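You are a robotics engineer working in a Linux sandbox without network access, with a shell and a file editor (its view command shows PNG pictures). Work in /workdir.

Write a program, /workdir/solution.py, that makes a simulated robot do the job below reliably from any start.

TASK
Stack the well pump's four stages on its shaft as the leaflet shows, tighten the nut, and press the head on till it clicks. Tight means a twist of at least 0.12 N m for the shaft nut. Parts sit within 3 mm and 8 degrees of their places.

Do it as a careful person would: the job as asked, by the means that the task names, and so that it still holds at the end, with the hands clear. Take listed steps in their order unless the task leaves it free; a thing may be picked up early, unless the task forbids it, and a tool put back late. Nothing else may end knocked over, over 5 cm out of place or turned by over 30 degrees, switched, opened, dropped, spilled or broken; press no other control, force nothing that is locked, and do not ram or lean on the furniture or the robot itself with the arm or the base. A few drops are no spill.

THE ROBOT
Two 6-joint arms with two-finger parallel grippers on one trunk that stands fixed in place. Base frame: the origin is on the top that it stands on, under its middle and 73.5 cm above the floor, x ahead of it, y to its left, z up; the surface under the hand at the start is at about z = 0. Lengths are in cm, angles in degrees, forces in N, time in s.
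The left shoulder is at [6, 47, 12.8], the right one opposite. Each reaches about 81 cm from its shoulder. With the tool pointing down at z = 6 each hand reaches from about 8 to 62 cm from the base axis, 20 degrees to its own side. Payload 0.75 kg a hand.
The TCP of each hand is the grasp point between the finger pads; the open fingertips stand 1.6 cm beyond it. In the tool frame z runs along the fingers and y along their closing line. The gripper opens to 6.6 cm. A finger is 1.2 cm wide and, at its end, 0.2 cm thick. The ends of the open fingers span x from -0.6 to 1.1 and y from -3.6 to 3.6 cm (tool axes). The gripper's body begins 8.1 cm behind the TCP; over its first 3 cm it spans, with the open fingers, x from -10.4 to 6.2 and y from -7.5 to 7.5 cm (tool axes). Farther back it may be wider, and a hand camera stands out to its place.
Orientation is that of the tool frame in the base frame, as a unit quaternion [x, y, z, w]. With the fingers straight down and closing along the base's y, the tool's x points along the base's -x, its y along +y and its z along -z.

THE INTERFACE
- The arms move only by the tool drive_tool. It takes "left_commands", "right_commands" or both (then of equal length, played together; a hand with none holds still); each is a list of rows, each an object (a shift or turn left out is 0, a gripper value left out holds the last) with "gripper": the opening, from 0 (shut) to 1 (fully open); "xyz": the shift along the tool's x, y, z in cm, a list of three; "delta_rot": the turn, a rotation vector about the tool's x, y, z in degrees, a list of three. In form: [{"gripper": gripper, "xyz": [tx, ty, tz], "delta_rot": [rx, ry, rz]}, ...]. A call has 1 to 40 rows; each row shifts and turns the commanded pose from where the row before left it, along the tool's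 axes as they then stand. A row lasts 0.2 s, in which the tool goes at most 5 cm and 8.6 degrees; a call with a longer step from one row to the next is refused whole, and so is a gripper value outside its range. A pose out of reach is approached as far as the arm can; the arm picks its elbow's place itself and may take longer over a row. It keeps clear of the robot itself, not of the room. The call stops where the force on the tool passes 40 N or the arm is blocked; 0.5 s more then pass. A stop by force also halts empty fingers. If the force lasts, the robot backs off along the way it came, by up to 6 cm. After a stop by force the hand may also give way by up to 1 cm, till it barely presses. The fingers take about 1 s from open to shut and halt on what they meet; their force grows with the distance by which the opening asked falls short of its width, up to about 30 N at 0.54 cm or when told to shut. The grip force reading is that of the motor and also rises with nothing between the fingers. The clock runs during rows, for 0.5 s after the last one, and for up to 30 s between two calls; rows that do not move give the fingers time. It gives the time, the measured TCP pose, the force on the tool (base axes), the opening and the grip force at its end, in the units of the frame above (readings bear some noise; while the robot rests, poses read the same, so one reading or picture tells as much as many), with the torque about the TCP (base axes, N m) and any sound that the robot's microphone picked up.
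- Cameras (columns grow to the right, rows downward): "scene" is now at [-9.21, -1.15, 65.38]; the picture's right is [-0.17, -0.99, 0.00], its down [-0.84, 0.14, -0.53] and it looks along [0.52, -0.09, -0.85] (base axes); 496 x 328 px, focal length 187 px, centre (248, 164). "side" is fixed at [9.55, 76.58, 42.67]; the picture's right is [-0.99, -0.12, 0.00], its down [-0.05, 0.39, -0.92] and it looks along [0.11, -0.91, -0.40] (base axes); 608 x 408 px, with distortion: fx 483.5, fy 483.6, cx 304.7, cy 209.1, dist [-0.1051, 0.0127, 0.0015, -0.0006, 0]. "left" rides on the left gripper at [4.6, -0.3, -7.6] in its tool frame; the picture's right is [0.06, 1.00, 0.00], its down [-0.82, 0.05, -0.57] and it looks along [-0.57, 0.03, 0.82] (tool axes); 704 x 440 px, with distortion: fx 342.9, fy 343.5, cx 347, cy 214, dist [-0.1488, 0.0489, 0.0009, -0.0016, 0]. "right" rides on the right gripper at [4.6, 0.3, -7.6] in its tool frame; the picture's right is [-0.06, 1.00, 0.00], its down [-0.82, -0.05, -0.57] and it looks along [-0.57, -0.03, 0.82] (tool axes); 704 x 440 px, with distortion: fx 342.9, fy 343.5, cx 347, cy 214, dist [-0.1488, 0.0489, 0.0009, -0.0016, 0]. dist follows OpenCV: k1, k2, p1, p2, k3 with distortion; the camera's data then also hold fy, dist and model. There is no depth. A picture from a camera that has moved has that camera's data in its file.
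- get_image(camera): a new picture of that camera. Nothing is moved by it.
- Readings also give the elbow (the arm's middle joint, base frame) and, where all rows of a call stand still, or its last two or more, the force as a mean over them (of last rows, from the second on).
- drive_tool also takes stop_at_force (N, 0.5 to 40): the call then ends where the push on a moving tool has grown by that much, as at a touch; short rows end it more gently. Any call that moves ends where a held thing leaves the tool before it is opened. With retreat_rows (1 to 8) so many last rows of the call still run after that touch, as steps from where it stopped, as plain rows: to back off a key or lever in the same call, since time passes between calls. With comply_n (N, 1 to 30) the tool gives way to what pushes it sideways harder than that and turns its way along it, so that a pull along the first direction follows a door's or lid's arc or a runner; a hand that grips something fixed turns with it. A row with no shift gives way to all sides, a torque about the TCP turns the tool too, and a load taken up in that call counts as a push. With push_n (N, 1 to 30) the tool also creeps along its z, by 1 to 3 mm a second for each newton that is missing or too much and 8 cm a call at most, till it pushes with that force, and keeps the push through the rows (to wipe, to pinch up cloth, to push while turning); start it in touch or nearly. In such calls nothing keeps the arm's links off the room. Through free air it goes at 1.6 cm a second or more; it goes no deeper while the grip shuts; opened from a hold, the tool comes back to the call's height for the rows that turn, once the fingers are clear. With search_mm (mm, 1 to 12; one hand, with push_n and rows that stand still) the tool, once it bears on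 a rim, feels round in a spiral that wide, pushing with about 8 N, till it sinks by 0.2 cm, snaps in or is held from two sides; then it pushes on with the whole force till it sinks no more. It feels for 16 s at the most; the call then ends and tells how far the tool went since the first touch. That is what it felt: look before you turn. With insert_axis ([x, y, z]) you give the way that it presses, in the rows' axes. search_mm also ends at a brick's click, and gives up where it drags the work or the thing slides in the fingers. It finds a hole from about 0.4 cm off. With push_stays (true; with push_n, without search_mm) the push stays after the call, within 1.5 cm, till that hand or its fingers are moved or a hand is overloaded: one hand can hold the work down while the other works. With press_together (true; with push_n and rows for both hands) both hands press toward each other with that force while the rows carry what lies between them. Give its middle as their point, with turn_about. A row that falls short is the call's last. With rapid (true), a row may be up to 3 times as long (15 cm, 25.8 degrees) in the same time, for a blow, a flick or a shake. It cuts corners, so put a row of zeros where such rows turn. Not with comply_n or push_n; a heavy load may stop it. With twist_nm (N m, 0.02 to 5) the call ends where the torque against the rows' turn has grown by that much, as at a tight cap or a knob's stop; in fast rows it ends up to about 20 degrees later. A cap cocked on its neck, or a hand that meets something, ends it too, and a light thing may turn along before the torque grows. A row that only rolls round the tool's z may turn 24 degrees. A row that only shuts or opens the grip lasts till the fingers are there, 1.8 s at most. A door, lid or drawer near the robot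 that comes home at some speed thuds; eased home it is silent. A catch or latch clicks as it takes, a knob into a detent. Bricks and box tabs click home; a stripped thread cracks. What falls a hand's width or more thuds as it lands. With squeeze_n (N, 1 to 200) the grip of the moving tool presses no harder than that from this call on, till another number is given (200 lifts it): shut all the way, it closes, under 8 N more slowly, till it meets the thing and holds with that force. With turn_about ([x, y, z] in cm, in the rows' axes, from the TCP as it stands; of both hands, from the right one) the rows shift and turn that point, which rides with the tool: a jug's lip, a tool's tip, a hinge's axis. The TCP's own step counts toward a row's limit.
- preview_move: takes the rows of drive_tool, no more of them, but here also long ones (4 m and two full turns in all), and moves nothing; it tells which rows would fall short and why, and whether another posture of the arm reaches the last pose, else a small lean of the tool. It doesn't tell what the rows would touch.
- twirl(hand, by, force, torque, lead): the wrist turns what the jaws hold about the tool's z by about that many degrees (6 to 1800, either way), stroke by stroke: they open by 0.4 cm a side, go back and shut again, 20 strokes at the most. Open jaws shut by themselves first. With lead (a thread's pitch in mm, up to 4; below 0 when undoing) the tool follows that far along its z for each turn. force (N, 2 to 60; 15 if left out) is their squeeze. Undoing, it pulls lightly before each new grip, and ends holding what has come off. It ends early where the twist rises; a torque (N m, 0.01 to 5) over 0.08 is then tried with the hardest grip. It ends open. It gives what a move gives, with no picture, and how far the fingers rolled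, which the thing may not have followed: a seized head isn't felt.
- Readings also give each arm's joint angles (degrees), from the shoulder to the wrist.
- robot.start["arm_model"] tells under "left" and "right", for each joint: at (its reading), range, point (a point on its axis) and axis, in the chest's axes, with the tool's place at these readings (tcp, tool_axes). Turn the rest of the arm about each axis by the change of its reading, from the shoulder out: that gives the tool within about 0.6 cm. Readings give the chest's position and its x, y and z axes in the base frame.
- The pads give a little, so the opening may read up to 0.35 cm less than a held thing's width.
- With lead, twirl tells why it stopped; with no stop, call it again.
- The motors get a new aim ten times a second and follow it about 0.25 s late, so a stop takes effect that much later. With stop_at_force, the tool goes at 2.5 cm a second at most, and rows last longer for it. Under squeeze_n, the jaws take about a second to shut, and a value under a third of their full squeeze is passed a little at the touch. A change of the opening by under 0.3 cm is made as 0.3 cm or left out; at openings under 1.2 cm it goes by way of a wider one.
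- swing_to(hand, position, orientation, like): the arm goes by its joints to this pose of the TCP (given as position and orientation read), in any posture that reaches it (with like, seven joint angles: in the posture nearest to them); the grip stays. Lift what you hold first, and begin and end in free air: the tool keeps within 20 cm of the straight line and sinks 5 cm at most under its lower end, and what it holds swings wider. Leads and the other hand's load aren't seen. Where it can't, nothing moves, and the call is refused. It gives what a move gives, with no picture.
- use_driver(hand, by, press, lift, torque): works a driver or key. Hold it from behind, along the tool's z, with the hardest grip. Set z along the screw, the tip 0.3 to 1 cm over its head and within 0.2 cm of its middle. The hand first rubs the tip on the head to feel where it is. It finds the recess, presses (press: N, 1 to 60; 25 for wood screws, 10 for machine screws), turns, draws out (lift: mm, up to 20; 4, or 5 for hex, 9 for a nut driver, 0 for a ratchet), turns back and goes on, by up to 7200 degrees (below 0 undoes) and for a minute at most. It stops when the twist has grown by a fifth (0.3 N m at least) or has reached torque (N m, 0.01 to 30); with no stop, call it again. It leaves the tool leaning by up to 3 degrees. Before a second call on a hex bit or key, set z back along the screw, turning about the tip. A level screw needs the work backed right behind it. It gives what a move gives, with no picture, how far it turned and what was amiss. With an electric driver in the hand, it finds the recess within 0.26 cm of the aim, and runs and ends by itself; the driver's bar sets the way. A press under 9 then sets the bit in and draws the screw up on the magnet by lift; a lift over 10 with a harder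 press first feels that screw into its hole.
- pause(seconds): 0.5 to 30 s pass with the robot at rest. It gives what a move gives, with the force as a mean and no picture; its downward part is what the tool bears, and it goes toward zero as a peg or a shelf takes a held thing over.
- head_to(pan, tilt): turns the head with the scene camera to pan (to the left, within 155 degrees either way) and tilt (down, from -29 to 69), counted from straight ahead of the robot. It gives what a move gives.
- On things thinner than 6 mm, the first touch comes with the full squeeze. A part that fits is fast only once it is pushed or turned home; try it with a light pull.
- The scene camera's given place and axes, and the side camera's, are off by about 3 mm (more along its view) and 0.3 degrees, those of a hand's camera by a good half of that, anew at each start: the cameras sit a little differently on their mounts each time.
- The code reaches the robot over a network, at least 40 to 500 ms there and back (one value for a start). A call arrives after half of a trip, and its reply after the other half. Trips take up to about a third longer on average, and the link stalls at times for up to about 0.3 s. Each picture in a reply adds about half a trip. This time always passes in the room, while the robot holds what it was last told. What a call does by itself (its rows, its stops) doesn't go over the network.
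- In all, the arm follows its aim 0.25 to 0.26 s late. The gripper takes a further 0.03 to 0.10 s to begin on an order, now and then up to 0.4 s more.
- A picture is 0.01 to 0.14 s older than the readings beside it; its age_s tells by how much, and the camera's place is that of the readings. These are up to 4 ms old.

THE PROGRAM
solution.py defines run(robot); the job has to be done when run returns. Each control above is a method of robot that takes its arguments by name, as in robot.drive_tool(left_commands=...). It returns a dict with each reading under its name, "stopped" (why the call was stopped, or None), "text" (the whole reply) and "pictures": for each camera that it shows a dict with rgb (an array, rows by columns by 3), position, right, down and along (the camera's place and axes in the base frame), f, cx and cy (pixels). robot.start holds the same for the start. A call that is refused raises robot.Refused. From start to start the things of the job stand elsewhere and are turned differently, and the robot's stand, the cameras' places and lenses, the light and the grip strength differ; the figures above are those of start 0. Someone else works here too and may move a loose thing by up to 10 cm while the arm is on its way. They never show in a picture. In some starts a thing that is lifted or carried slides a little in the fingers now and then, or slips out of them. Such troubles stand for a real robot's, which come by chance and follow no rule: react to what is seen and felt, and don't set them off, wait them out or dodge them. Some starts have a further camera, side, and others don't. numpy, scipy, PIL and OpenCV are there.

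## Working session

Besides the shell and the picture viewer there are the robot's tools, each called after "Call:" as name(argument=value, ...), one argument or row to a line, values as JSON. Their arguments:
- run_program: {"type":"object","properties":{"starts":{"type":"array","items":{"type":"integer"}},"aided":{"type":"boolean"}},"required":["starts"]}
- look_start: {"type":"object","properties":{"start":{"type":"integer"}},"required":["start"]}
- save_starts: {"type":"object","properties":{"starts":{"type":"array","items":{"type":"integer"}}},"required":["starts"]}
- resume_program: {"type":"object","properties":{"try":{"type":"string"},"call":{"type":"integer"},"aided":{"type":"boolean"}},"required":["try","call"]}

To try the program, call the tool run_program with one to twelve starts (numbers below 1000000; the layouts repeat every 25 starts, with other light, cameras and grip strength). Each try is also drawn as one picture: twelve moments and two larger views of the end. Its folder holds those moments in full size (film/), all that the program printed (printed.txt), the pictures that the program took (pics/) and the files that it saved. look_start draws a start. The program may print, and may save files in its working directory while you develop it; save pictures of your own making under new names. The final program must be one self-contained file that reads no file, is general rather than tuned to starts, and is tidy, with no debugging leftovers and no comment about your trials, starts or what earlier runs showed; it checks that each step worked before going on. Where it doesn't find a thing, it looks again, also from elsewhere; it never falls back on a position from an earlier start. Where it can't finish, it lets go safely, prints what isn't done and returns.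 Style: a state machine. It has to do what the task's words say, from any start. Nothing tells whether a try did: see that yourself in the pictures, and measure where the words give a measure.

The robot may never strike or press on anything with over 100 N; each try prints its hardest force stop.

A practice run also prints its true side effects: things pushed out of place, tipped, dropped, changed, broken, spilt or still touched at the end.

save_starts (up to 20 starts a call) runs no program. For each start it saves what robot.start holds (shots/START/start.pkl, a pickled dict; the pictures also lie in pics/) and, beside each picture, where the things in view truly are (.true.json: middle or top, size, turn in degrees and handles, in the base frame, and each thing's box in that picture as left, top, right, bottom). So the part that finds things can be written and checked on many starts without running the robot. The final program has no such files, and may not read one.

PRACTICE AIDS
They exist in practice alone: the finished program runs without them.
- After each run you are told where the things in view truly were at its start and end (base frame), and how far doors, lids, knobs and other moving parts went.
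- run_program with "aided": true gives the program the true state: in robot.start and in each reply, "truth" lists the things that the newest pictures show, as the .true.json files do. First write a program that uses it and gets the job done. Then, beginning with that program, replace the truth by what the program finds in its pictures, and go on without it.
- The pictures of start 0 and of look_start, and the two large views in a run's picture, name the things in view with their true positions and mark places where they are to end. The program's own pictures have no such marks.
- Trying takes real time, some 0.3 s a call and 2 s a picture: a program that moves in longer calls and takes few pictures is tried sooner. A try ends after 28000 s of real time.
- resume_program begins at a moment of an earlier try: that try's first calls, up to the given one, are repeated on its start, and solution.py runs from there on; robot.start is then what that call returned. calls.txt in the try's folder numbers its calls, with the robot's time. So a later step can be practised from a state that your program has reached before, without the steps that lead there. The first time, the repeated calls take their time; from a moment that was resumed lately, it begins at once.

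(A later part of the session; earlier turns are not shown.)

```bash
cd /workdir && cat src/30_arm.py src/40_pump.py
```

```text
# ---------------------------------------------------------------- arms

UPPER_ARM, FOREARM, HAND = 30.585, 30.0, 19.97
UPPER_ARM_LEAN = 11.227 * DEG
STRETCH = 59.7                  # farthest that the wrist is taken from the shoulder
JAW = 6.6                       # widest opening
PAD = vec(0.31, 0, 1.6)         # the point between the fingertips, in the tool frame
TOOL_IN_WRIST = np.array([[0.0, 0, 1], [0, 1, 0], [-1, 0, 0]])
STIFFNESS = vec(43, 265, 227, 10.4, 37, 10.4)       # of the joints, N m per radian
LIMITS = DEG * np.array([[-170, -95, 12, -160, 10, -165], [170, 66, 162, 160, 121, 165]])
# A finger in the tool frame, y counted from its inner face: the two corners of its end,
# a point up its far edge and two points on its outer contour.
FINGER = np.array([[0.757, 0, 1.6], [-0.138, 0, 1.6], [-1.789, 0.458, -2.899],
                   [0.853, 0.276, 1.495], [1.561, 1.753, -2.0]])
CAMERA_IN_TOOL = {"left": Pose(vec(4.65, -0.30, -7.62), rot(DEG * vec(-28.1, -26.42, 83.6))),
                  "right": Pose(vec(4.61, 0.31, -7.58), rot(DEG * vec(-26.9, -28.5, 90.2)))}
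# Expected size of an arm's errors: joint zeros, shift of the arm, shift and turn of its camera.
ERROR_SPREAD = np.r_[DEG * vec(2, 0.5, 0.5, 3, 3, 3), [1.2] * 3, [0.16] * 3, [0.16 * DEG] * 3]


def finger_points(opening, side):
    return (FINGER + vec(0, opening / 2, 0)) * vec(1, side, 1)


class Arm:
    """Kinematics, calibration and motion of one arm.

    Joint vectors are the motors' angles, signed alike for both arms; poses are true poses.
    """

    def __init__(self, robot, side):
        self.robot, self.side = robot, side
        model = robot.start["arm_model"][side]
        self.sign = np.sign(model["axis"][0][2])
        self.shoulder = np.add(model["point"][1], robot.start["chest position"]).round(1)
        self.errors = np.zeros(len(ERROR_SPREAD))
        self.sightings = []
        self.finger_fit = None
        self.heard = ""                     # sounds since they were last cleared
        self.read(robot.start)
        self.aim = self.joints.copy()       # where the motors are told to be
        self.target = self.joints.copy()    # where the last move was meant to end
        self.bias = np.zeros(6)             # learnt correction of the aim's lead

    # -- kinematics

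    def chain(self, q):
        """Elbow, wrist and tool pose of an arm without errors."""
        base = rot_z(q[0])
        elbow = self.shoulder + base @ rot_y(q[1] + UPPER_ARM_LEAN) @ (UPPER_ARM * UP)
        fore = base @ rot_y(q[1] + q[2] - np.pi / 2)
        wrist = elbow + FOREARM * fore[:, 0]
        R = fore @ rot_x(q[3]) @ rot_y(q[4]) @ rot_x(q[5]) @ TOOL_IN_WRIST
        return elbow, wrist, Pose(wrist + HAND * R[:, 2], R)

    def tool_at(self, q, errors=None):
        errors = self.errors if errors is None else errors
        return self.chain(q + errors[:6])[2].shifted(errors[6:9])

    def camera_mount(self, errors=None):
        return CAMERA_IN_TOOL[self.side].nudged((self.errors if errors is None else errors)[9:])

    def camera_at(self, q, errors=None):
        return self.tool_at(q, errors) * self.camera_mount(errors)

    def solve(self, pose, spare=0.0):
        """Joints that bring the tool to a pose, or None."""
        wrist = pose.p - self.errors[6:9] - HAND * pose.axis - self.shoulder
        reach = np.linalg.norm(wrist)
        if not 14 < reach < STRETCH - spare or np.hypot(*wrist[:2]) < 10:
            return None
        lean = np.arctan2(np.hypot(*wrist[:2]), wrist[2])
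        inner = np.arccos((reach ** 2 + UPPER_ARM ** 2 - FOREARM ** 2) / (2 * reach * UPPER_ARM))
        bend = np.arccos((reach ** 2 - UPPER_ARM ** 2 - FOREARM ** 2) / (2 * UPPER_ARM * FOREARM))
        q = [heading_of(wrist), lean - inner - UPPER_ARM_LEAN, bend + UPPER_ARM_LEAN]
        M = (rot_z(q[0]) @ rot_y(q[1] + q[2] - np.pi / 2)).T @ pose.R @ TOOL_IN_WRIST.T
        q += [np.arctan2(M[1, 0], -M[2, 0]), np.arccos(np.clip(M[0, 0], -1, 1)), np.arctan2(M[0, 1], M[0, 2])]
        q = np.array(q) - self.errors[:6]
        return q if np.all((LIMITS[0] < q) & (q < LIMITS[1])) else None

    def raised(self, q, height):
        """The same posture with the tool up at a height: lifted straight, or else from the shoulder."""
        tool = self.tool_at(q)
        rise = max(height - tool.p[2], 0)
        lifted = self.solve(tool.shifted(rise * UP))
        return lifted if lifted is not None else q - vec(0, rise / dist(tool.p[:2], self.shoulder[:2]), 0, 0, 0, 0)

    def bearing(self, point):
        return heading_of(np.subtract(point[:2], self.shoulder[:2]))

    @property
    def tool(self):
        return self.tool_at(self.joints)

    # -- readings

    def read(self, reply):
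        """Takes in a reply; the finer pose reading sharpens the rounded joint angles."""
        self.reply = reply
        q = DEG * np.array(reply[self.side + "_joint angles"])[[0, 1, 3, 4, 5, 6]]
        q[[0, 3, 5]] *= self.sign
        told = Pose(np.array(reply[self.side + "_position"], float),
                    Rotation.from_quat(reply[self.side + "_orientation"]).as_matrix())
        scale = np.r_[[0.008] * 3, [0.0007] * 3]
        miss, J = jacobian(lambda z: self.chain(z)[2].offset_from(told) / scale, q)
        self.joints = q - np.linalg.solve(J.T @ J + np.eye(6) / 0.0006 ** 2, J.T @ miss)
        self.opening = reply[self.side + "_gripper_width"]
        self.heard += str(reply.get("heard") or "")
        return reply

    def look(self):
        """A picture from the hand's camera with the fingers masked out."""
        reply = self.robot.get_image(camera=self.side)
        if self.side + "_position" in reply:
            self.read(reply)
        view = View(reply["pictures"][self.side], self.camera_at(self.joints))
        view.joints, view.opening = self.joints.copy(), self.opening
        if self.finger_fit:
            self.mask_fingers(view)
        return view

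    def mask_fingers(self, view):
        height, width = view.open.shape
        for side in (-1, 1):
            near, far, up, tip, back = finger_points(view.opening, side)
            contour = np.r_[np.linspace(back, tip, 6), [near], np.linspace(far, far + 1.4 * (up - far), 8)]
            pixels = view.pixels(self.camera_mount().inverse(contour))
            rim = width * (0.5 + side)
            shape = np.r_[[[rim, pixels[0, 1]]], pixels, [[pixels[-1, 0], height], [rim, height]]].round()
            cv2.fillPoly(view.open, [shape.astype(np.int32)], 0)
            cv2.polylines(view.open, [shape.astype(np.int32)], True, 0, 7)
        if view.opening < 4.5:
            view.open[int(0.8 * height):] = 0

    # -- calibration

    def find_fingers(self, view):
        """Measures where the camera sits on the hand from the edges of the fingers."""
        edges = []
        for side in (-1, 1):
            near, far, up, tip, back = finger_points(view.opening, side)
            for a, b, count in ((near, far, 12), (far, up, 20), (tip, back, 16)):
                edges.append(line(a + 0.15 * unit(b - a), b - 0.1 * unit(b - a), count))
        edges, mount = np.concatenate(edges), CAMERA_IN_TOOL[self.side]
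        steps = np.linspace(-0.5, 0.5, 11)
        shifts = np.stack(np.meshgrid(steps, steps, steps), -1).reshape(-1, 3)
        best = shifts[np.argmax(view.match(mount.inverse(edges - shifts[:, None, None]), 2.5, 0.1))]
        fit = view.fit(lambda x: mount.nudged(x).inverse(edges), np.r_[best, 0, 0, 0], ERROR_SPREAD[9:],
                       (6, 4, 3, 2, 2), faint=0.03)
        if fit.support > 0.7:
            self.finger_fit = fit
            self.errors[9:] = fit.x
            view.pose = self.camera_at(view.joints)
            self.mask_fingers(view)

    def learn(self, view, camera, information):
        """Adds a measured camera pose and fits the arm's errors to all measured so far."""
        own_error = np.diag(np.r_[[0.025] * 3, [0.04 * DEG] * 3] ** 2)
        weight = np.linalg.inv(np.linalg.inv(information + 1e-4 * np.eye(6)) + own_error)
        self.sightings = self.sightings[:10] + self.sightings[10:][-9:] + [(view.joints, camera, weight)]
        for _ in range(3):
            H, b = np.diag(ERROR_SPREAD ** -2), -self.errors / ERROR_SPREAD ** 2
            H[9:, 9:] += self.finger_fit.information
            b[9:] += self.finger_fit.information @ (self.finger_fit.x - self.errors[9:])
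            terms = [(*jacobian(lambda e: self.camera_at(q, e).offset_from(seen), self.errors), w)
                     for q, seen, w in self.sightings]
            step = np.zeros(len(b))
            for limit in (1e9, 100, 30):
                trust = [1 / (1 + (m + J @ step) @ w @ (m + J @ step) / limit) for m, J, w in terms]
                step = np.linalg.solve(H + sum(t * J.T @ w @ J for t, (m, J, w) in zip(trust, terms)),
                                       b - sum(t * J.T @ w @ m for t, (m, J, w) in zip(trust, terms)))
            self.errors = self.errors + step
            if np.abs(step / ERROR_SPREAD).max() < 0.2:
                break

    # -- motion

    def lead(self, q, way):
        """By how much the aim has to lead the joints: against gravity and, going `way`, friction."""
        reach = dist(self.chain(q)[2].p[:2], self.shoulder[:2])
        sag = vec(0, -0.0195 * reach, -0.45, 0, 0, 0)
        friction = vec(0.12, 0.011 * reach, 0.25, 0.1, 0.08, 0.08)
        return DEG * (sag + way * friction) + self.bias

    def drive(self, aims, jaws=None, **options):
        """Plays joint aims, one a row.  `jaws` is one opening in cm, or one for each row."""
        jaws = jaws if np.ndim(jaws) else [jaws] * len(aims)
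        for first in range(0, len(aims), 40):
            rows, last = [], self.chain(self.aim)[2]
            for aim, opening in zip(aims[first:first + 40], jaws[first:first + 40]):
                pose = self.chain(aim)[2]
                step = last.inverse * pose
                rows.append({"xyz": step.p.round(5).tolist(),
                             "delta_rot": (rot_vector(step.R) / DEG).round(5).tolist()})
                if opening is not None:
                    rows[-1]["gripper"] = float(np.clip(opening / JAW, 0, 1))
                last = pose
            self.read(self.robot.drive_tool(**{self.side + "_commands": rows}, **options))
            self.aim = aim.copy()
            if self.reply["stopped"]:
                why = self.reply["stopped"]
                self.rest()
                raise Stopped(f"the {self.side} arm was stopped: {why}")
        return self.reply

    def rest(self):
        """Sets the aim to where the arm is, so that both sides agree on it again."""
        aim = self.joints + self.lead(self.joints, 0)
        pose = self.chain(aim)[2]
        try:
            self.read(self.robot.swing_to(hand=self.side, position=pose.p.tolist(),
                                          orientation=Rotation.from_matrix(pose.R).as_quat().tolist()))
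            self.aim = aim
        except self.robot.Refused:
            self.aim = self.joints.copy()

    def rows_along(self, aims, pace):
        """Row-sized steps through joint aims, easing in and out; pace 1 is the fastest."""
        fine = np.concatenate([np.linspace(a, b, 9)[1:] for a, b in zip([self.aim] + aims, aims)])
        fine = np.r_[[self.aim], fine]
        poses = [self.chain(q)[2] for q in fine]
        moves = np.array([b.offset_from(a) for a, b in zip(poses, poses[1:])])
        cost = np.max([np.linalg.norm(moves[:, :3], axis=1) / 4.2, np.linalg.norm(moves[:, 3:], axis=1) / (7.6 * DEG),
                       np.abs(np.diff(fine, axis=0)).max(1) / (11 * DEG)], 0) / pace
        along = np.r_[0, np.cumsum(cost + 1e-9)]
        speeds = np.ones(int(along[-1]) + 1)
        if along[-1] > 1:
            speeds = np.r_[0.4, speeds, 0.5, 0.15]
        marks = np.cumsum(speeds) / speeds.sum() * along[-1]
        return list(np.stack([np.interp(marks, along, column) for column in fine.T], 1))

    def follow(self, path, pace=1.0, jaws=None, still=1, **options):
        """Moves through joint waypoints."""
        aims, way, last = [], np.zeros(6), self.joints
        for q in path:
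            moving = np.abs(q - last) > 0.04 * DEG
            way, last = np.where(moving, np.sign(q - last), way), np.where(moving, q, last)
            aims.append(q + self.lead(q, way))
        self.target = path[-1]
        rows = self.rows_along(aims, pace)
        return self.drive(rows + [rows[-1]] * still, jaws, **options)

    def straight(self, start, goal, spacing=0.7):
        """Joint waypoints along a straight move."""
        move = goal.offset_from(start)
        count = int(np.linalg.norm(move[:3]) / spacing + np.linalg.norm(move[3:]) / (6 * DEG)) + 1
        return self.through([start.nudged(move * (k + 1) / count) for k in range(count)])

    def through(self, poses):
        path = [self.solve(pose, spare=-0.6) for pose in poses]
        if any(q is None for q in path):
            raise Trouble(f"a pose is out of the {self.side} arm's reach")
        return path

    def glide(self, *poses, pace=0.3, **options):
        """Moves in straight lines through poses."""
        path = [q for a, b in zip((self.tool,) + poses, poses) for q in self.straight(a, b)]
        return self.follow(path, pace, **options)

    def trim(self):
        """Learns from the last move, made in free air, what lead the joints need."""
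        miss = self.target - self.joints
        if np.abs(miss).max() > 4 * DEG:
            self.bias[:] = 0
            self.rest()
            raise Trouble(f"the {self.side} arm did not get where it was sent")
        self.bias = np.clip(self.bias + 0.5 * miss, -2 * DEG, 2 * DEG)

    def settle(self, goal, point, across, height=0.15, tries=8):
        """Corrects the arm till a point of the tool is within `across` and `height` of its goal."""
        def miss(q):
            tool = self.tool_at(q)
            return np.r_[(tool(point) - goal(point)) / vec(across, across, height),
                         rot_vector(tool.R @ goal.R.T) / (1.2 * DEG)]
        for _ in range(tries):
            error, J = jacobian(miss, self.joints)
            if max(np.hypot(*error[:2]), abs(error[2]), np.linalg.norm(error[3:])) < 1:
                return True
            step = -np.linalg.solve(J.T @ J + np.diag((DEG * vec(1, 1, 1, 4, 4, 4)) ** -2), J.T @ error)
            self.follow([self.joints + step], 0.5)
            self.trim()
        return False

    def push(self, q, point, force):
        """From the posture q, leans on what a point of the tool touches with a force (N, world axes)."""
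        _, J = jacobian(lambda z: self.tool_at(z)(point), q)
        give = J.T @ force / 100 / STIFFNESS
        rows = self.rows_along([q + self.lead(q, np.sign(give)) + give], 0.15)
        return self.drive(rows + [rows[-1]] * 3)

    def roll(self, angle, pace, jaws, twist=None):
        """Sets the jaws, then rolls the hand about its own axis; False if a twist (N m) ends that early."""
        rolls = np.linspace(0, angle, int(abs(angle) / (pace * 23 * DEG)) + 2)
        try:
            self.drive([self.aim + vec(0, 0, 0, 0, 0, a) for a in rolls], jaws, **({"twist_nm": twist} if twist else {}))
        except Stopped as stop:
            if "torque" not in str(stop):
                raise
            return False
        return True

    def set_jaws(self, opening, still=0, **options):
        return self.drive([self.aim] * (1 + still), opening, **options)


# ---------------------------------------------------------------- the pump

TRAY, TRAY_TOP = vec(16.35, 43.85), 1.2         # half sizes
PLATE, PLATE_FOOT, PLATE_TOP = vec(5.5, 7.0), 1.37, 2.3
BOLT, BOLT_TOP = vec(4.3, 5.8), 2.74
BARREL, BASE_SHOULDER = 3.0, 5.2                # radius of the stack and where it begins
HEX_TOP, SHAFT_TOP = 16.4, 18.2
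CORNERS = np.array([[1, 1], [-1, 1], [-1, -1], [1, -1]])
LEAFLET_HALF_WIDTH, LEAFLET_LENGTH, LEAFLET_LEAN = 21.3, 30.2, 30 * DEG


def plate_outline(eye, count):
    """Contour of the pump's plate: of each side the lower edge if the eye faces it, else the upper."""
    sides = []
    for a, b in zip(CORNERS, np.roll(CORNERS, -1, 0)):
        out = (a + b) / 2
        z = PLATE_FOOT if out @ eye[:2] > np.abs(out) @ PLATE else PLATE_TOP
        a, b = np.r_[a * PLATE, z], np.r_[b * PLATE, z]
        sides.append(line(0.96 * a + 0.04 * b, 0.04 * a + 0.96 * b, count))
    return np.concatenate(sides)


class Pump:
    """The pump as far as it is built: the landmark that ties both arms to one frame.

    It is light and stands loose, at first in the middle of its tray, with the leaflet behind.
    """

    def __init__(self, pose, leaflet):
        self.pose = self.tray = pose
        self.leaflet = leaflet              # the middle of the leaflet's foot
        self.built = 0                      # number of parts that are in place

    def at(self, z):
        return self.pose.p + z * UP

    @property
    def shoulder(self):
        """Height of the barrel's rim."""
        return max([BASE_SHOULDER] + [seat + kind.wall for kind, seat in STACK[:self.built] if kind.radius == BARREL])

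    def on_tray(self, point):
        """How far a point lies within the edges of the tray; negative if off it."""
        return np.min(TRAY - np.abs(self.tray.inverse(point)[..., :2]), -1)

    def before_leaflet(self, points):
        """How far points lie in front of the leaflet or beside it."""
        x, y, z = self.leaflet.inverse(points).T
        return np.maximum(z * np.sin(LEAFLET_LEAN) - x * np.cos(LEAFLET_LEAN), np.abs(y) - LEAFLET_HALF_WIDTH) - 0.3

    def plate_edges(self, eye):
        edges = np.concatenate([plate_outline(eye, 20)]
                               + [arc(0.36, BOLT_TOP, 8, heading_of(-eye), 4.4, BOLT * c) for c in CORNERS])
        return unhidden(edges, eye, [(BARREL + 0.3, 0, self.shoulder + 1.8), (0.9, 0, SHAFT_TOP + 0.3)])

    def rim_edges(self, eye):
        return unhidden(arc(BARREL, self.shoulder, 32, heading_of(-eye), 3.8), eye, [(0.9, 0, SHAFT_TOP + 0.3)])

    def round_edges(self, eye):
        """The edges that stay as they are when the pump turns: barrel, uppermost parts and shaft."""
        parts = STACK[:self.built][-3:]
        top = max([self.shoulder + 0.5] + [seat + kind.height for kind, seat in parts])
        solids = [(kind.radius - 0.05, seat, seat + kind.wall - 0.1) for kind, seat in parts]
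        rings = [arc(radius, seat + z, int(10 + 8 * radius))
                 for kind, seat in parts for radius, z in kind.rings if 0.6 < radius < BARREL - 0.1]
        edges = np.concatenate([self.rim_edges(eye), flanks(BARREL, PLATE_TOP + 1, self.shoulder, eye, 16)] + rings)
        edges = unhidden(edges, eye, solids + [(0.6, 0, HEX_TOP), (0.45, 0, SHAFT_TOP)])
        if top < HEX_TOP - 1:
            across = 0.577 * np.cos(wrap(heading_of(eye) + np.pi / 2, 60 * DEG))
            edges = np.r_[edges, flanks(across, top + 0.3, HEX_TOP - 0.3, eye, 16)]
        if top < SHAFT_TOP:
            edges = np.r_[edges, arc(0.32, SHAFT_TOP, 14, heading_of(-eye), 2.4),
                          flanks(0.385, SHAFT_TOP - 1.2, SHAFT_TOP - 0.15, eye, 12)]
        return edges

    def follow(self, view, reach, cover=None):
        """Finds the pump again within `reach` of where it stood; `cover` is a cylinder that may hide some of it."""
        def outline(pose, *sets):
            eye = pose.inverse(view.pose.p)
            edges = unhidden(np.concatenate([edges(eye) for edges in sets]), eye, [cover] if cover else [])
            return edges[view.shows(view.project(pose(edges[:, 0])))] if len(edges) else edges

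        def best(poses, edges, blur, bias):
            scores = view.match(np.array([(view.pose.inverse * pose)(edges) for pose in poses]), blur, 0.04)
            return poses[np.argmax(scores - bias)]
        pose = self.pose
        for radius, step, blur in ([(reach, 0.3, 3)] if reach > 2 else []) + [(min(reach, 1.5), 0.1, 2)]:
            shifts, edges = level_shifts(radius, step), outline(pose, self.round_edges, self.plate_edges)
            if len(edges) < 20:
                return False
            bias = 0.05 * np.sqrt(np.linalg.norm(shifts, axis=1))
            pose = best([pose.shifted(shift) for shift in shifts], edges, blur, bias)
        edges, turns = outline(pose, self.plate_edges), DEG * np.arange(-24, 25)
        if len(edges) > 15 and reach > 1:
            pose = best([pose * Pose(np.zeros(3), rot_z(a)) for a in turns], edges, 2, 0.1 * np.sqrt(np.abs(turns)))
        edges = outline(pose, self.round_edges, self.plate_edges)
        if len(edges) < 20:
            return False

        def placed(x):
            return pose.nudged(vec(*x[:3], 0, 0, x[3]))
        fit = view.fit(lambda x: (view.pose.inverse * placed(x))(edges), np.zeros(4), (0.06, 0.06, 0.03, 0.5 * DEG))
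        self.dbg = fit
        if fit.support > 0.5:
            self.pose = placed(fit.x * vec(1, 1, 0, 1))
        return fit.support > 0.5

    def sight(self, arm, view, doubt):
        """Measures the camera's pose against the pump, looking `doubt` radians round the expected one."""
        camera, x = view.pose, np.zeros(6)
        eye = self.pose.inverse(camera.p)
        edges = self.pose(np.r_[self.plate_edges(eye), self.rim_edges(eye)])
        if view.shows(view.project(edges[:, 0])).sum() < 50:
            return False
        if doubt > 0.5 * DEG:
            steps, rolls = np.arange(-doubt, doubt, 0.5 * DEG), np.linspace(-doubt, doubt, 5) * 0.7
            turns = np.stack(np.meshgrid(steps, steps, rolls), -1).reshape(-1, 3)
            local = camera.inverse(edges[::2])
            scores = view.match(np.einsum("pkj,nji->npki", local, Rotation.from_rotvec(turns).as_matrix()), 2.5, 0.04)
            x[3:] = camera.R @ turns[np.argmax(scores)]
        spread = np.r_[[doubt * 12] * 3, [doubt] * 3]
        fit = view.fit(lambda z: camera.nudged(z).inverse(edges), x, spread,
                       (7, 5, 4, 3, 2, 2, 1.5) if doubt > 0.5 * DEG else (3, 2, 2, 1.5))
        if fit.support < 0.6 or fit.seen < 50:
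            return False
        view.pose = camera.nudged(fit.x)
        anchored = np.linalg.solve(fit.information + 1e-4 * np.eye(6), fit.x / spread ** 2)
        arm.learn(view, camera.nudged(fit.x + anchored), fit.information)
        return True


def find_on_table(view, outline, guess, reach):
    """The pose of an outline that stands within `reach` of a guess, or None."""
    shifts = level_shifts(reach, 0.25)
    guess = guess.shifted(shifts[np.argmax(view.match(view.pose.inverse(guess(outline) + shifts[:, None, None]), 1, 0.1))])

    def placed(x):
        return guess.nudged(vec(x[0], x[1], 0, 0, 0, x[2]))
    fit = view.fit(lambda x: view.pose.inverse(placed(x)(outline)), np.zeros(3), (1, 1, 0.1), (2, 1.5, 1.5))
    return placed(fit.x) if fit.support > 0.6 else None


def find_pump(view):
    """The pump's dark plate on the wooden tray and the leaflet behind it in a scene picture, or None."""
    cell = 0.25
    xs, ys = np.arange(8, 64, cell), np.arange(-75, 75, cell)
    grid = np.stack([*np.meshgrid(xs, ys), np.full((len(ys), len(xs)), TRAY_TOP)], -1)
    top = view.sample(view.rgb, view.project(grid)).astype(np.float32)
    red, blue = top[..., 0], top[..., 2]
    wood = cv2.morphologyEx(((red > 1.35 * blue) & (red > 60)).astype(np.uint8), cv2.MORPH_OPEN, np.ones((13, 13)))
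    count, labels, stats, _ = cv2.connectedComponentsWithStats(wood)
    if count < 2:
        return None
    wood = labels == 1 + np.argmax(stats[1:, cv2.CC_STAT_AREA])
    box = cv2.boxPoints(cv2.minAreaRect(grid[wood][:, :2].astype(np.float32))).astype(float)
    tray = Pose(np.r_[box.mean(0), 0], rot_z(wrap(heading_of(box[1] - box[0]), np.pi / 2)))
    half = np.abs(tray.inverse(np.c_[box, np.zeros(4)])[0, :2])
    on_tray = np.all(np.abs(tray.inverse(grid)[..., :2]) < half - 1, -1)
    dark = (on_tray & (red < 1.15 * blue) & (red < 0.5 * np.median(red[wood]))).astype(np.float32)
    share = cv2.blur(dark, tuple((2 * PLATE / cell).astype(int)))
    if share.max() < 0.4 or half.prod() < 0.4 * TRAY.prod():
        return None
    guess = Pose(grid.reshape(-1, 3)[np.argmax(share)] * vec(1, 1, 0), tray.R)
    pump = find_on_table(view, plate_outline(guess.inverse(view.pose.p), 16), guess, 3.5)
    if pump is None:
        return None
    side, top = vec(0, LEAFLET_HALF_WIDTH, 0), rot_y(LEAFLET_LEAN) @ (LEAFLET_LENGTH * UP)
    sheet = np.r_[line(-side, side, 40), line(side, side + top, 24), line(-side, top - side, 24)]
    leaflet = find_on_table(view, sheet, pump * Pose(vec(TRAY[0] + 4, 0, 0)), 10)
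    return leaflet and Pump(pump, leaflet)
```

```bash
cd /workdir && cat src/50_parts.py src/60_room.py
```

```text
# ---------------------------------------------------------------- the parts

@dataclass(frozen=True)
class Kind:
    """A kind of part.  Its frame has the origin at the middle of its foot and z along its bore."""
    name: str
    radius: float
    height: float
    wall: float                 # height of its outer wall
    grip: float                 # height of the fingertips on it
    width: float                # between the fingers
    rings: tuple                # round edges seen from above: (radius, height)
    colour: tuple
    hexagon: float = 0.0        # width across the flats of the hexagon on its top
    keyed: bool = False         # its hexagon has to line up with the shaft's

    @property
    def large(self):
        return self.radius > 2

    @property
    def rolls(self):
        return self.height > self.radius and not self.large

    @property
    def gripped_by_flats(self):
        return self.width < 2 * self.radius

    def outline(self, eye):
        """Its edges as seen from `eye`, both in its own frame."""
        if not self.large and eye[2] < self.height / 2:
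            return self.outline(self.upended(eye)) * vec(1, -1, -1) + self.height * UP
        edges = [arc(radius, z, int(14 + 12 * radius)) for radius, z in self.rings]
        if self.hexagon:
            edges.append(hexagon(self.hexagon, self.height, int(4 + self.hexagon)))
        edges = np.concatenate(edges)
        crown = max([self.hexagon / 2] + [radius for radius, z in self.rings if z == self.height])
        edges = edges[~behind_cylinder(edges[:, 0], eye, crown, 0, self.height - 0.02)
                      | (np.hypot(*edges[:, 0, :2].T) < crown)]
        off_axis = np.hypot(*eye[:2])
        if self is NUT and off_axis > abs(eye[2]):
            corners = [rot_z(k * 60 * DEG) @ vec(self.radius, 0, 0) for k in range(7)]
            for a, b in zip(corners, corners[1:]):
                if unit(a + b) @ eye > self.radius:
                    edges = np.concatenate([edges, line(a, b, 4)] + [line(c, c + self.wall * UP, 5) for c in (a, b)])
        elif off_axis > self.radius + 0.3 * abs(eye[2]) and self.wall > 0.5 and self is not NUT:
            span = 2 * np.arccos(self.radius / off_axis)
            edges = np.r_[edges, arc(self.radius, 0, int(8 + 6 * self.radius), heading_of(eye), span)]
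            if self is not IMPELLER:
                edges = np.r_[edges, flanks(self.radius, 0.1, self.wall - 0.1, eye, 6)]
        return edges

    @property
    def upended(self):
        return Pose(self.height * UP, rot_x(np.pi))

    def cloud(self, margin=0.0):
        return cylinder(self.radius + margin, 0, self.height)


# Colours as ranges of saturation, redness and brightness, all in logarithms of the channels.
CREAM = (-0.1, -0.2, -0.55), (0.55, 0.1, 1.0)
GREY = (-0.3, -0.1, -2.5), (0.65, 0.1, 0.3)
BRONZE = (0.7, -0.04, -2.5), (2.0, 0.2, 0.3)
BRASS = (0.85, -0.6, -2.5), (2.5, -0.07, 0.3)

IMPELLER = Kind("impeller", 2.5, 1.2, 0.9, 0.15, 5.0, ((2.5, 0.9), (1.5, 0.9), (1.0, 1.2)), CREAM, 1.03, keyed=True)
SPACER = Kind("spacer", 0.8, 1.2, 1.2, 0.5, 1.6, ((0.79, 1.2), (0.63, 1.2)), GREY)
DIFFUSER = Kind("diffuser", 3.0, 2.8, 2.4, 1.1, 6.0, ((3.0, 2.4), (2.7, 2.8), (0.86, 2.8)), GREY)
BUSH = Kind("bush", 0.9, 1.6, 1.6, 0.6, 1.8, ((0.89, 1.6), (0.63, 1.6)), BRONZE)
SPIDER = Kind("spider", 3.0, 2.6, 2.05, 0.9, 6.0,
              ((2.97, 2.05), (2.68, 2.6), (2.3, 2.6), (1.44, 2.03), (1.2, 2.03), (0.94, 2.03)), GREY)
WASHER = Kind("washer", 0.9, 0.2, 0.2, -0.25, 1.8, ((0.89, 0.2), (0.44, 0.2)), GREY)
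NUT = Kind("nut", 0.87, 1.6, 1.6, 0.7, 1.5, ((0.45, 1.6),), BRASS, 1.44)
HEAD = Kind("head", 3.0, 4.1, 2.17, 3.0, 3.6, ((3.0, 2.17), (2.75, 2.53), (1.3, 4.1)), BRASS, 3.62, keyed=True)
KINDS = IMPELLER, SPACER, DIFFUSER, BUSH, SPIDER, WASHER, NUT, HEAD

# The leaflet's order, with the height at which each part's foot comes to sit.
STACK = [(kind, seat + 2.4 * stage) for stage in range(4)
         for kind, seat in ((IMPELLER, 5.7), (SPACER, 6.9), (DIFFUSER, 5.2))]
STACK += [(BUSH, 15.25), (SPIDER, 14.75), (WASHER, 16.8), (NUT, 17.0), (HEAD, 16.75)]
# Where those come to rest first that have to be turned or pressed from there.
LANDING = {NUT: 17.7, HEAD: 17.25}


@dataclass(eq=False)
class Part:
    kind: Kind
    pose: Pose
    score: float = 0.0          # how well the last picture bore it out, 0 to 1

    @property
    def middle(self):
        return self.pose(self.kind.height / 2 * UP)

    @property
    def lean(self):
        return np.arccos(min(abs(self.pose.axis[2]), 1))

    @property
    def lying(self):
        return self.lean > 60 * DEG

    def edges(self, view):
        return self.pose(self.kind.outline(self.pose.inverse(view.pose.p)))

    def hides(self, points, view):
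        kind, local = self.kind, self.pose.inverse
        return behind_cylinder(local(points), local(view.pose.p), kind.radius + 0.1, -0.1, kind.height)

    def overlaps(self, other):
        return dist(self.middle[:2], other.middle[:2]) < 0.8 * (self.kind.radius + other.kind.radius)

    def off_colour(self, view):
        """By how much its colour in a picture is wrong for its kind."""
        spots = np.concatenate([arc(share * self.kind.radius, 0, 24)[:, 0] for share in (0.3, 0.5, 0.7, 0.9)])
        red, green, blue = np.log(view.sample(view.light, view.project(self.middle + spots)) + 0.04).T
        vivid = np.argsort(red - blue)[-24:]
        colour = vec((red - blue)[vivid].mean(), (red - 1.5 * green + 0.5 * blue)[vivid].mean(), np.percentile(green, 75))
        return min(np.abs(colour - np.clip(colour, *self.kind.colour)) @ vec(0.6, 2.0, 0.5), 0.4)

    def slide(self, view, reach):
        """Shifts it to where its outline matches the picture best."""
        shifts = level_shifts(reach, reach / 5)
        blur = round(np.clip(0.13 * reach * view.focal[0] / dist(view.pose.p, self.middle), 1, 3))
        scores = view.match(view.pose.inverse(self.edges(view)) + (shifts @ view.pose.R)[:, None, None], blur)
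        self.pose, self.score = self.pose.shifted(shifts[np.argmax(scores)]), scores.max()

    def best_of(self, view, poses, blur):
        """Takes on the pose whose outline matches the picture best."""
        edges = self.kind.outline(self.pose.inverse(view.pose.p))
        scores = view.match(np.array([(view.pose.inverse * pose)(edges) for pose in poses]), blur)
        self.pose = poses[np.argmax(scores)]

    def refine(self, view, expected, frame, spread):
        """Fits the pose; it is expected within `spread` of `expected`, along and about a frame's axes."""
        edges, local = self.kind.outline(self.pose.inverse(view.pose.p)), frame.inverse * expected

        def placed(x):
            return frame * Pose(x[:3], rot(x[3:])) * local
        start = frame.inverse * self.pose * local.inverse
        fit = view.fit(lambda x: (view.pose.inverse * placed(x))(edges), np.r_[start.p, rot_vector(start.R)], spread)
        self.pose = placed(fit.x)
        sharp = view.match(view.pose.inverse(self.pose(edges))[None], 1.0)[0]
        self.score = (fit.support * min(fit.seen / len(edges) / 0.6, 1) + sharp) / 2

    def find_spin(self, view):
        if self.kind.hexagon:
            self.best_of(view, [self.pose * Pose(np.zeros(3), rot_z(a * DEG)) for a in range(-30, 30, 4)], 1.0)

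    def locate(self, view):
        """Measures a resting part whose place is nearly known."""
        if not self.lying:
            self.find_spin(view)
        lean = (4 if self.kind.large else 0.5) * DEG
        self.refine(view, self.pose, Pose(self.middle), (0.5, 0.5, 0.1, lean, lean, 10 * DEG))
        self.score -= self.off_colour(view) + 0.06 * self.lying

    def locate_held(self, view, tool):
        """Measures a part between the fingers, where it may have slid and swung."""
        expected, across = self.pose, tool.R[:, 1]
        frame = Pose(tool(PAD), np.c_[unit(np.cross(across, expected.axis)), across,
                                      unit(expected.axis - across * (across @ expected.axis))])
        moves = [Pose(vec(x, 0, z), rot_y(a * DEG)) for x in np.linspace(-0.6, 0.6, 13)
                 for z in np.linspace(-0.6, 0.4, 6) for a in range(-18, 19, 6)]
        self.best_of(view, [frame * move * frame.inverse * expected for move in moves], 2.0)
        self.find_spin(view)
        spin = (10 if self.kind.hexagon else 0.1) * DEG
        self.refine(view, expected, frame, (0.2, 0.05, 0.12, 1.5 * DEG, 4 * DEG, spin))


# ---------------------------------------------------------------- room to move

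# What stands on the table, in the pump's frame: x, y, half length, half width, rounding, height.
FLOORS = ([(0, 0, *TRAY, 0, TRAY_TOP), (0, 0, *PLATE, 0, PLATE_TOP), (-3, 31.5, 1.3, 0.4, 0, 2.0)]
          + [(x, y, 0, 0, 1.2, 1.8) for x in (-10, -0.8) for y in (14, 23.2)])
FIXTURES = (FLOORS + [(*(BOLT * corner), 0, 0, 0.5, BOLT_TOP) for corner in CORNERS]
            + [(0, y, 4.5, 0, 0.5, 4.8) for y in (-43.1, 43.1)]
            + [(8.8, y, 0, 0, 0.5, 1.9) for y in (12, 17, 22, 27)])
FAR = 5.0                       # things farther off than this are of no concern
# The gripper's body in the tool frame: rail, two cameras and neck.
HAND_BOXES = [((-3.3, -7.5, -11.3), (3.0, 7.5, -7.9)), ((3.0, -0.9, -9.5), (6.2, 0.9, -7.3)),
              ((-11.5, -2.6, -14.8), (-5.7, 2.6, -10.0)), ((-5.7, -3.0, -22.0), (2.5, 3.0, -11.3))]
# Sections of a finger: z, x from and to, y from and to, margin to keep.
FINGER_SECTIONS = np.array([[1.6, -0.14, 0.76, 0, 0.27, 0.0], [-2.0, -1.45, 1.6, 0.36, 1.75, 0.2],
                            [-5.5, -2.8, 2.8, 0.7, 2.9, 0.4], [-7.9, -2.8, 2.8, 0.9, 3.2, 0.5]])


def floor_at(pump, point):
    """Height of what a part with its middle over this point rests on."""
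    p = np.abs(pump.pose.inverse(point)[:2] - np.array(FLOORS)[:, :2])
    return max([0.0] + [height for (_, _, *half, rounding, height), offset in zip(FLOORS, p)
                        if np.linalg.norm(np.maximum(offset - half, 0)) < rounding + (0.6 if height > TRAY_TOP else 0.01)])


@lru_cache(maxsize=None)
def hand_cloud(opening):
    """Points on the hand in the tool frame, each with the margin that it is to keep."""
    points = []
    for low, high in HAND_BOXES:
        grid = np.stack(np.meshgrid(*[np.linspace(a, b, int((b - a) / 1.3) + 2) for a, b in zip(low, high)]), -1)
        skin = grid[np.any(np.isclose(grid, low) | np.isclose(grid, high), -1)]
        points += [(*p, 0.7) for p in skin]
    for z in 1.6 - 9.5 * np.linspace(0, 1, 13) ** 1.5:
        _, x0, x1, y0, y1, margin = [np.interp(-z, -FINGER_SECTIONS[:, 0], c) for c in FINGER_SECTIONS.T]
        points += [(x, side * (y + opening / 2), z, margin)
                   for x in np.linspace(x0, x1, 3) for y in (y0, y1) for side in (-1, 1)]
    return np.array(points)


class Room:
    """What the arms have to keep clear of: the fixtures, the pump, the robot and the loose parts."""

    def __init__(self, pump, arms, parts):
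        posts = FIXTURES + [(0, 0, 0, 0, BARREL, pump.shoulder + 0.4), (0, 0, 0, 0, 0.58, SHAFT_TOP)]
        round_ones = [(np.zeros(3), 6.5, 70)] + [(arm.shoulder, r, h) for arm in arms for r, h in ((11, 8), (8, 19))]
        for part in parts:
            cloud = part.pose(part.kind.cloud())
            round_ones.append((part.middle, np.hypot(*(cloud - part.middle)[:, :2].T).max(), cloud[:, 2].max()))
        posts += [(*pump.pose.inverse(p)[:2], 0, 0, radius, height) for p, radius, height in round_ones]
        self.posts, self.frame, self.leaflet_frame = np.array(posts), pump.pose.inverse, pump.leaflet.inverse

    def gaps(self, points):
        """Distance of each point from the nearest thing; negative inside it."""
        p, posts = self.frame(points), self.posts
        posts = posts[np.all(np.abs(posts[:, :2] - p[:, :2].mean(0))
                             < posts[:, 2:4] + posts[:, 4:5] + np.ptp(p[:, :2], axis=0) + FAR, 1)
                      & (posts[:, 5] > p[:, 2].min() - FAR)]
        beyond = np.abs(p[:, None, :2] - posts[:, :2]) - posts[:, 2:4]
        side = np.hypot(*np.maximum(beyond, 0).T).T + np.minimum(beyond.max(2), 0) - posts[:, 4]
        above = p[:, 2:] - posts[:, 5]
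        gaps = np.hypot(np.maximum(side, 0), np.maximum(above, 0)) + np.minimum(np.maximum(side, above), 0)
        x, y, z = self.leaflet_frame(points).T
        leaflet = np.maximum(z * np.sin(LEAFLET_LEAN) - x * np.cos(LEAFLET_LEAN), np.abs(y) - LEAFLET_HALF_WIDTH) - 0.3
        return np.min([gaps.min(1, initial=FAR), leaflet, z], 0)

    def clearances(self, arm, q, opening, load=None):
        """Room left round the fingertips with their load, and round the rest of the arm."""
        cloud, tool = hand_cloud(round(opening, 1)), arm.tool_at(q)
        gaps, tips = self.gaps(tool(cloud[:, :3])) - cloud[:, 3], cloud[:, 2] > -1
        elbow, wrist, _ = arm.chain(q)
        body = min(gaps[~tips].min(), self.gaps(np.linspace(wrist, elbow, 12)[:7]).min() - 3.0)
        if load is not None:
            return min(gaps[tips].min(), self.gaps(tool(load)).min()), body
        return gaps[tips].min(), body

    def route(self, arm, goal, opening, load=None):
        """Joint waypoints from where the arm is to `goal` that keep clear of everything."""
        def clearance(q):
            return min(self.clearances(arm, q, opening, load))

        def shortfall(path):
            """By how much a way passes things closer than is comfortable."""
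            worst = 0.0
            for a, b in zip(path, path[1:]):
                for q in np.linspace(a, b, int(travel_time(a, b) / (2.2 * DEG)) + 2)[1:]:
                    here, gap = arm.tool_at(q).p, clearance(q)
                    wanted = min([1.8] + [room - 0.15 + 0.2 * dist(here, end) for end, room in ends])
                    worst = max(worst, wanted - gap if gap > min(wanted, 0.2) - 0.2 else np.inf)
                    if worst >= best[0]:
                        return worst
            return worst

        def travel_time(a, b):
            return np.abs((a - b) * vec(1, 1, 1, 0.5, 0.5, 0.3)).max()
        start = arm.joints
        ends = [(arm.tool_at(q).p, clearance(q)) for q in (start, goal)]
        paths = [[start] + [arm.raised(q, h) for q, h in ((start, first), (goal, second)) if h > arm.tool_at(q).p[2] + 1]
                 + [goal] for first in (0, 11, 17, 24, 28) for second in (0, 11, 17, 24, 28)]
        best = np.inf, None
        for path in sorted(paths, key=lambda path: sum(map(travel_time, path, path[1:]))):
            lack = shortfall(path)
            if lack < best[0]:
                best = lack, path[1:]
            if lack < 0.1:
                break
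        if best[1] is None:
            raise Trouble(f"no clear way for the {arm.side} arm")
        return best[1]


# ---------------------------------------------------------------- grasps

LOOK_BACK = 5.0                 # how far the hand stands back from a grasp to look at the part
HOVER = SHAFT_TOP + 2.5         # height of a part's foot while it is lined up with the shaft


@dataclass
class Grasp:
    arm: Arm
    held: Pose                  # the part in the tool frame
    upended: bool               # a lying part is taken with its foot as its top
    spin: float                 # how the part is turned on the shaft
    opening: float

    def tool_on(self, part):
        return (part.pose * part.kind.upended if self.upended else part.pose) * self.held.inverse


def stood_back(tool, by=LOOK_BACK):
    return tool.shifted(-by * tool.axis)


def posture_cost(room, arm, poses, opening):
    """How awkward some tool poses are; infinite if one is out of reach or touches anything."""
    postures = [arm.solve(pose, spare=0.5) for pose in poses]
    if any(q is None for q in postures):
        return np.inf
    cost = 0.0
    for q in postures:
        tips, body = room.clearances(arm, q, opening)
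        if tips < -0.3 or body < 0:
            return np.inf
        stretch = dist(arm.chain(q)[1], arm.shoulder)
        cost = max(cost, 0.3 * q[3] ** 2 + 0.15 * q[5] ** 2 + (max(stretch - 54, 0) / 5) ** 2
                   + 8 * max(25 * DEG - q[4], 0) + 12 * max(0.3 - tips, 0) + 1.5 * max(1 - body, 0))
    return cost


def plan_grasp(room, pump, arms, part, seat, near=None):
    """The least awkward way to take a part and set it on the shaft; `near` favours a tool pose."""
    kind = part.kind
    opening = min(kind.width + 1.1, JAW)

    def tool_in_part(spin, tilt, grip):
        axes = hand_axes(spin * DEG, tilt * DEG)
        return Pose(grip * UP - axes @ PAD, axes)

    @lru_cache(maxsize=None)
    def placing_cost(arm, heading, tilt, grip):
        tools = [Pose(pump.at(z), pump.pose.R) * tool_in_part(heading, tilt, grip) for z in (seat + 1.0, HOVER)]
        return posture_cost(room, arm, tools + [stood_back(tools[0], 4)], opening)

    if part.lying:
        level = heading_of(part.pose.R[2, :2]) / DEG
        ways = [(3 + (abs(tilt) - 45) / 20, upended, (-level if upended else level) + side, tilt, kind.height / 2)
                for upended in (False, True) for side in (0, 180) for tilt in (-65, -55, -45, 45, 55, 65)]
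    else:
        grip = kind.grip if floor_at(pump, part.middle) > TRAY_TOP else max(kind.grip, -0.03)
        ways = [(((tilt - 16) / 22) ** 2 + 7 * higher, False, spin, tilt, grip + higher)
                for spin in range(0, 360, 60 if kind.gripped_by_flats else 15)
                for tilt in (-40, -20, 0, 10, 16, 22, 28, 32, 36, 40, 44, 48, 52)
                for higher in ((0, 0.3) if kind.rolls else (0,))]
    options = []
    for cost, upended, spin, tilt, grip in ways:
        grasp = Grasp(None, tool_in_part(spin, tilt, grip).inverse, upended, 0.0, opening)
        tool = grasp.tool_on(part)
        if near:
            cost += 1.5 * np.linalg.norm(rot_vector(tool.R @ near.R.T))
        options += [(cost, arm, grasp, tool, spin, tilt, grip) for arm in arms if arm.solve(tool) is not None]
    best = np.inf, None
    for cost, arm, grasp, tool, spin, tilt, grip in sorted(options, key=lambda option: option[0]):
        if cost >= best[0]:
            break
        headings = range(spin % 60, 360, 60) if kind.keyed else range(0, 360, 15)
        placing, heading = min((placing_cost(arm, heading, tilt, grip), heading) for heading in headings)
        if cost + placing < best[0]:
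            cost += placing + posture_cost(room, arm, [tool, stood_back(tool), tool.shifted(3 * UP)], opening)
            sight = np.linspace(stood_back(tool)(arm.camera_mount().p), part.middle + kind.height / 2 * UP, 20)
            cost += 4 * max(1 - room.gaps(sight[:-4]).min(), 0)
            if cost < best[0]:
                best = cost, replace(grasp, arm=arm, spin=(heading - spin) * DEG)
    return best
```

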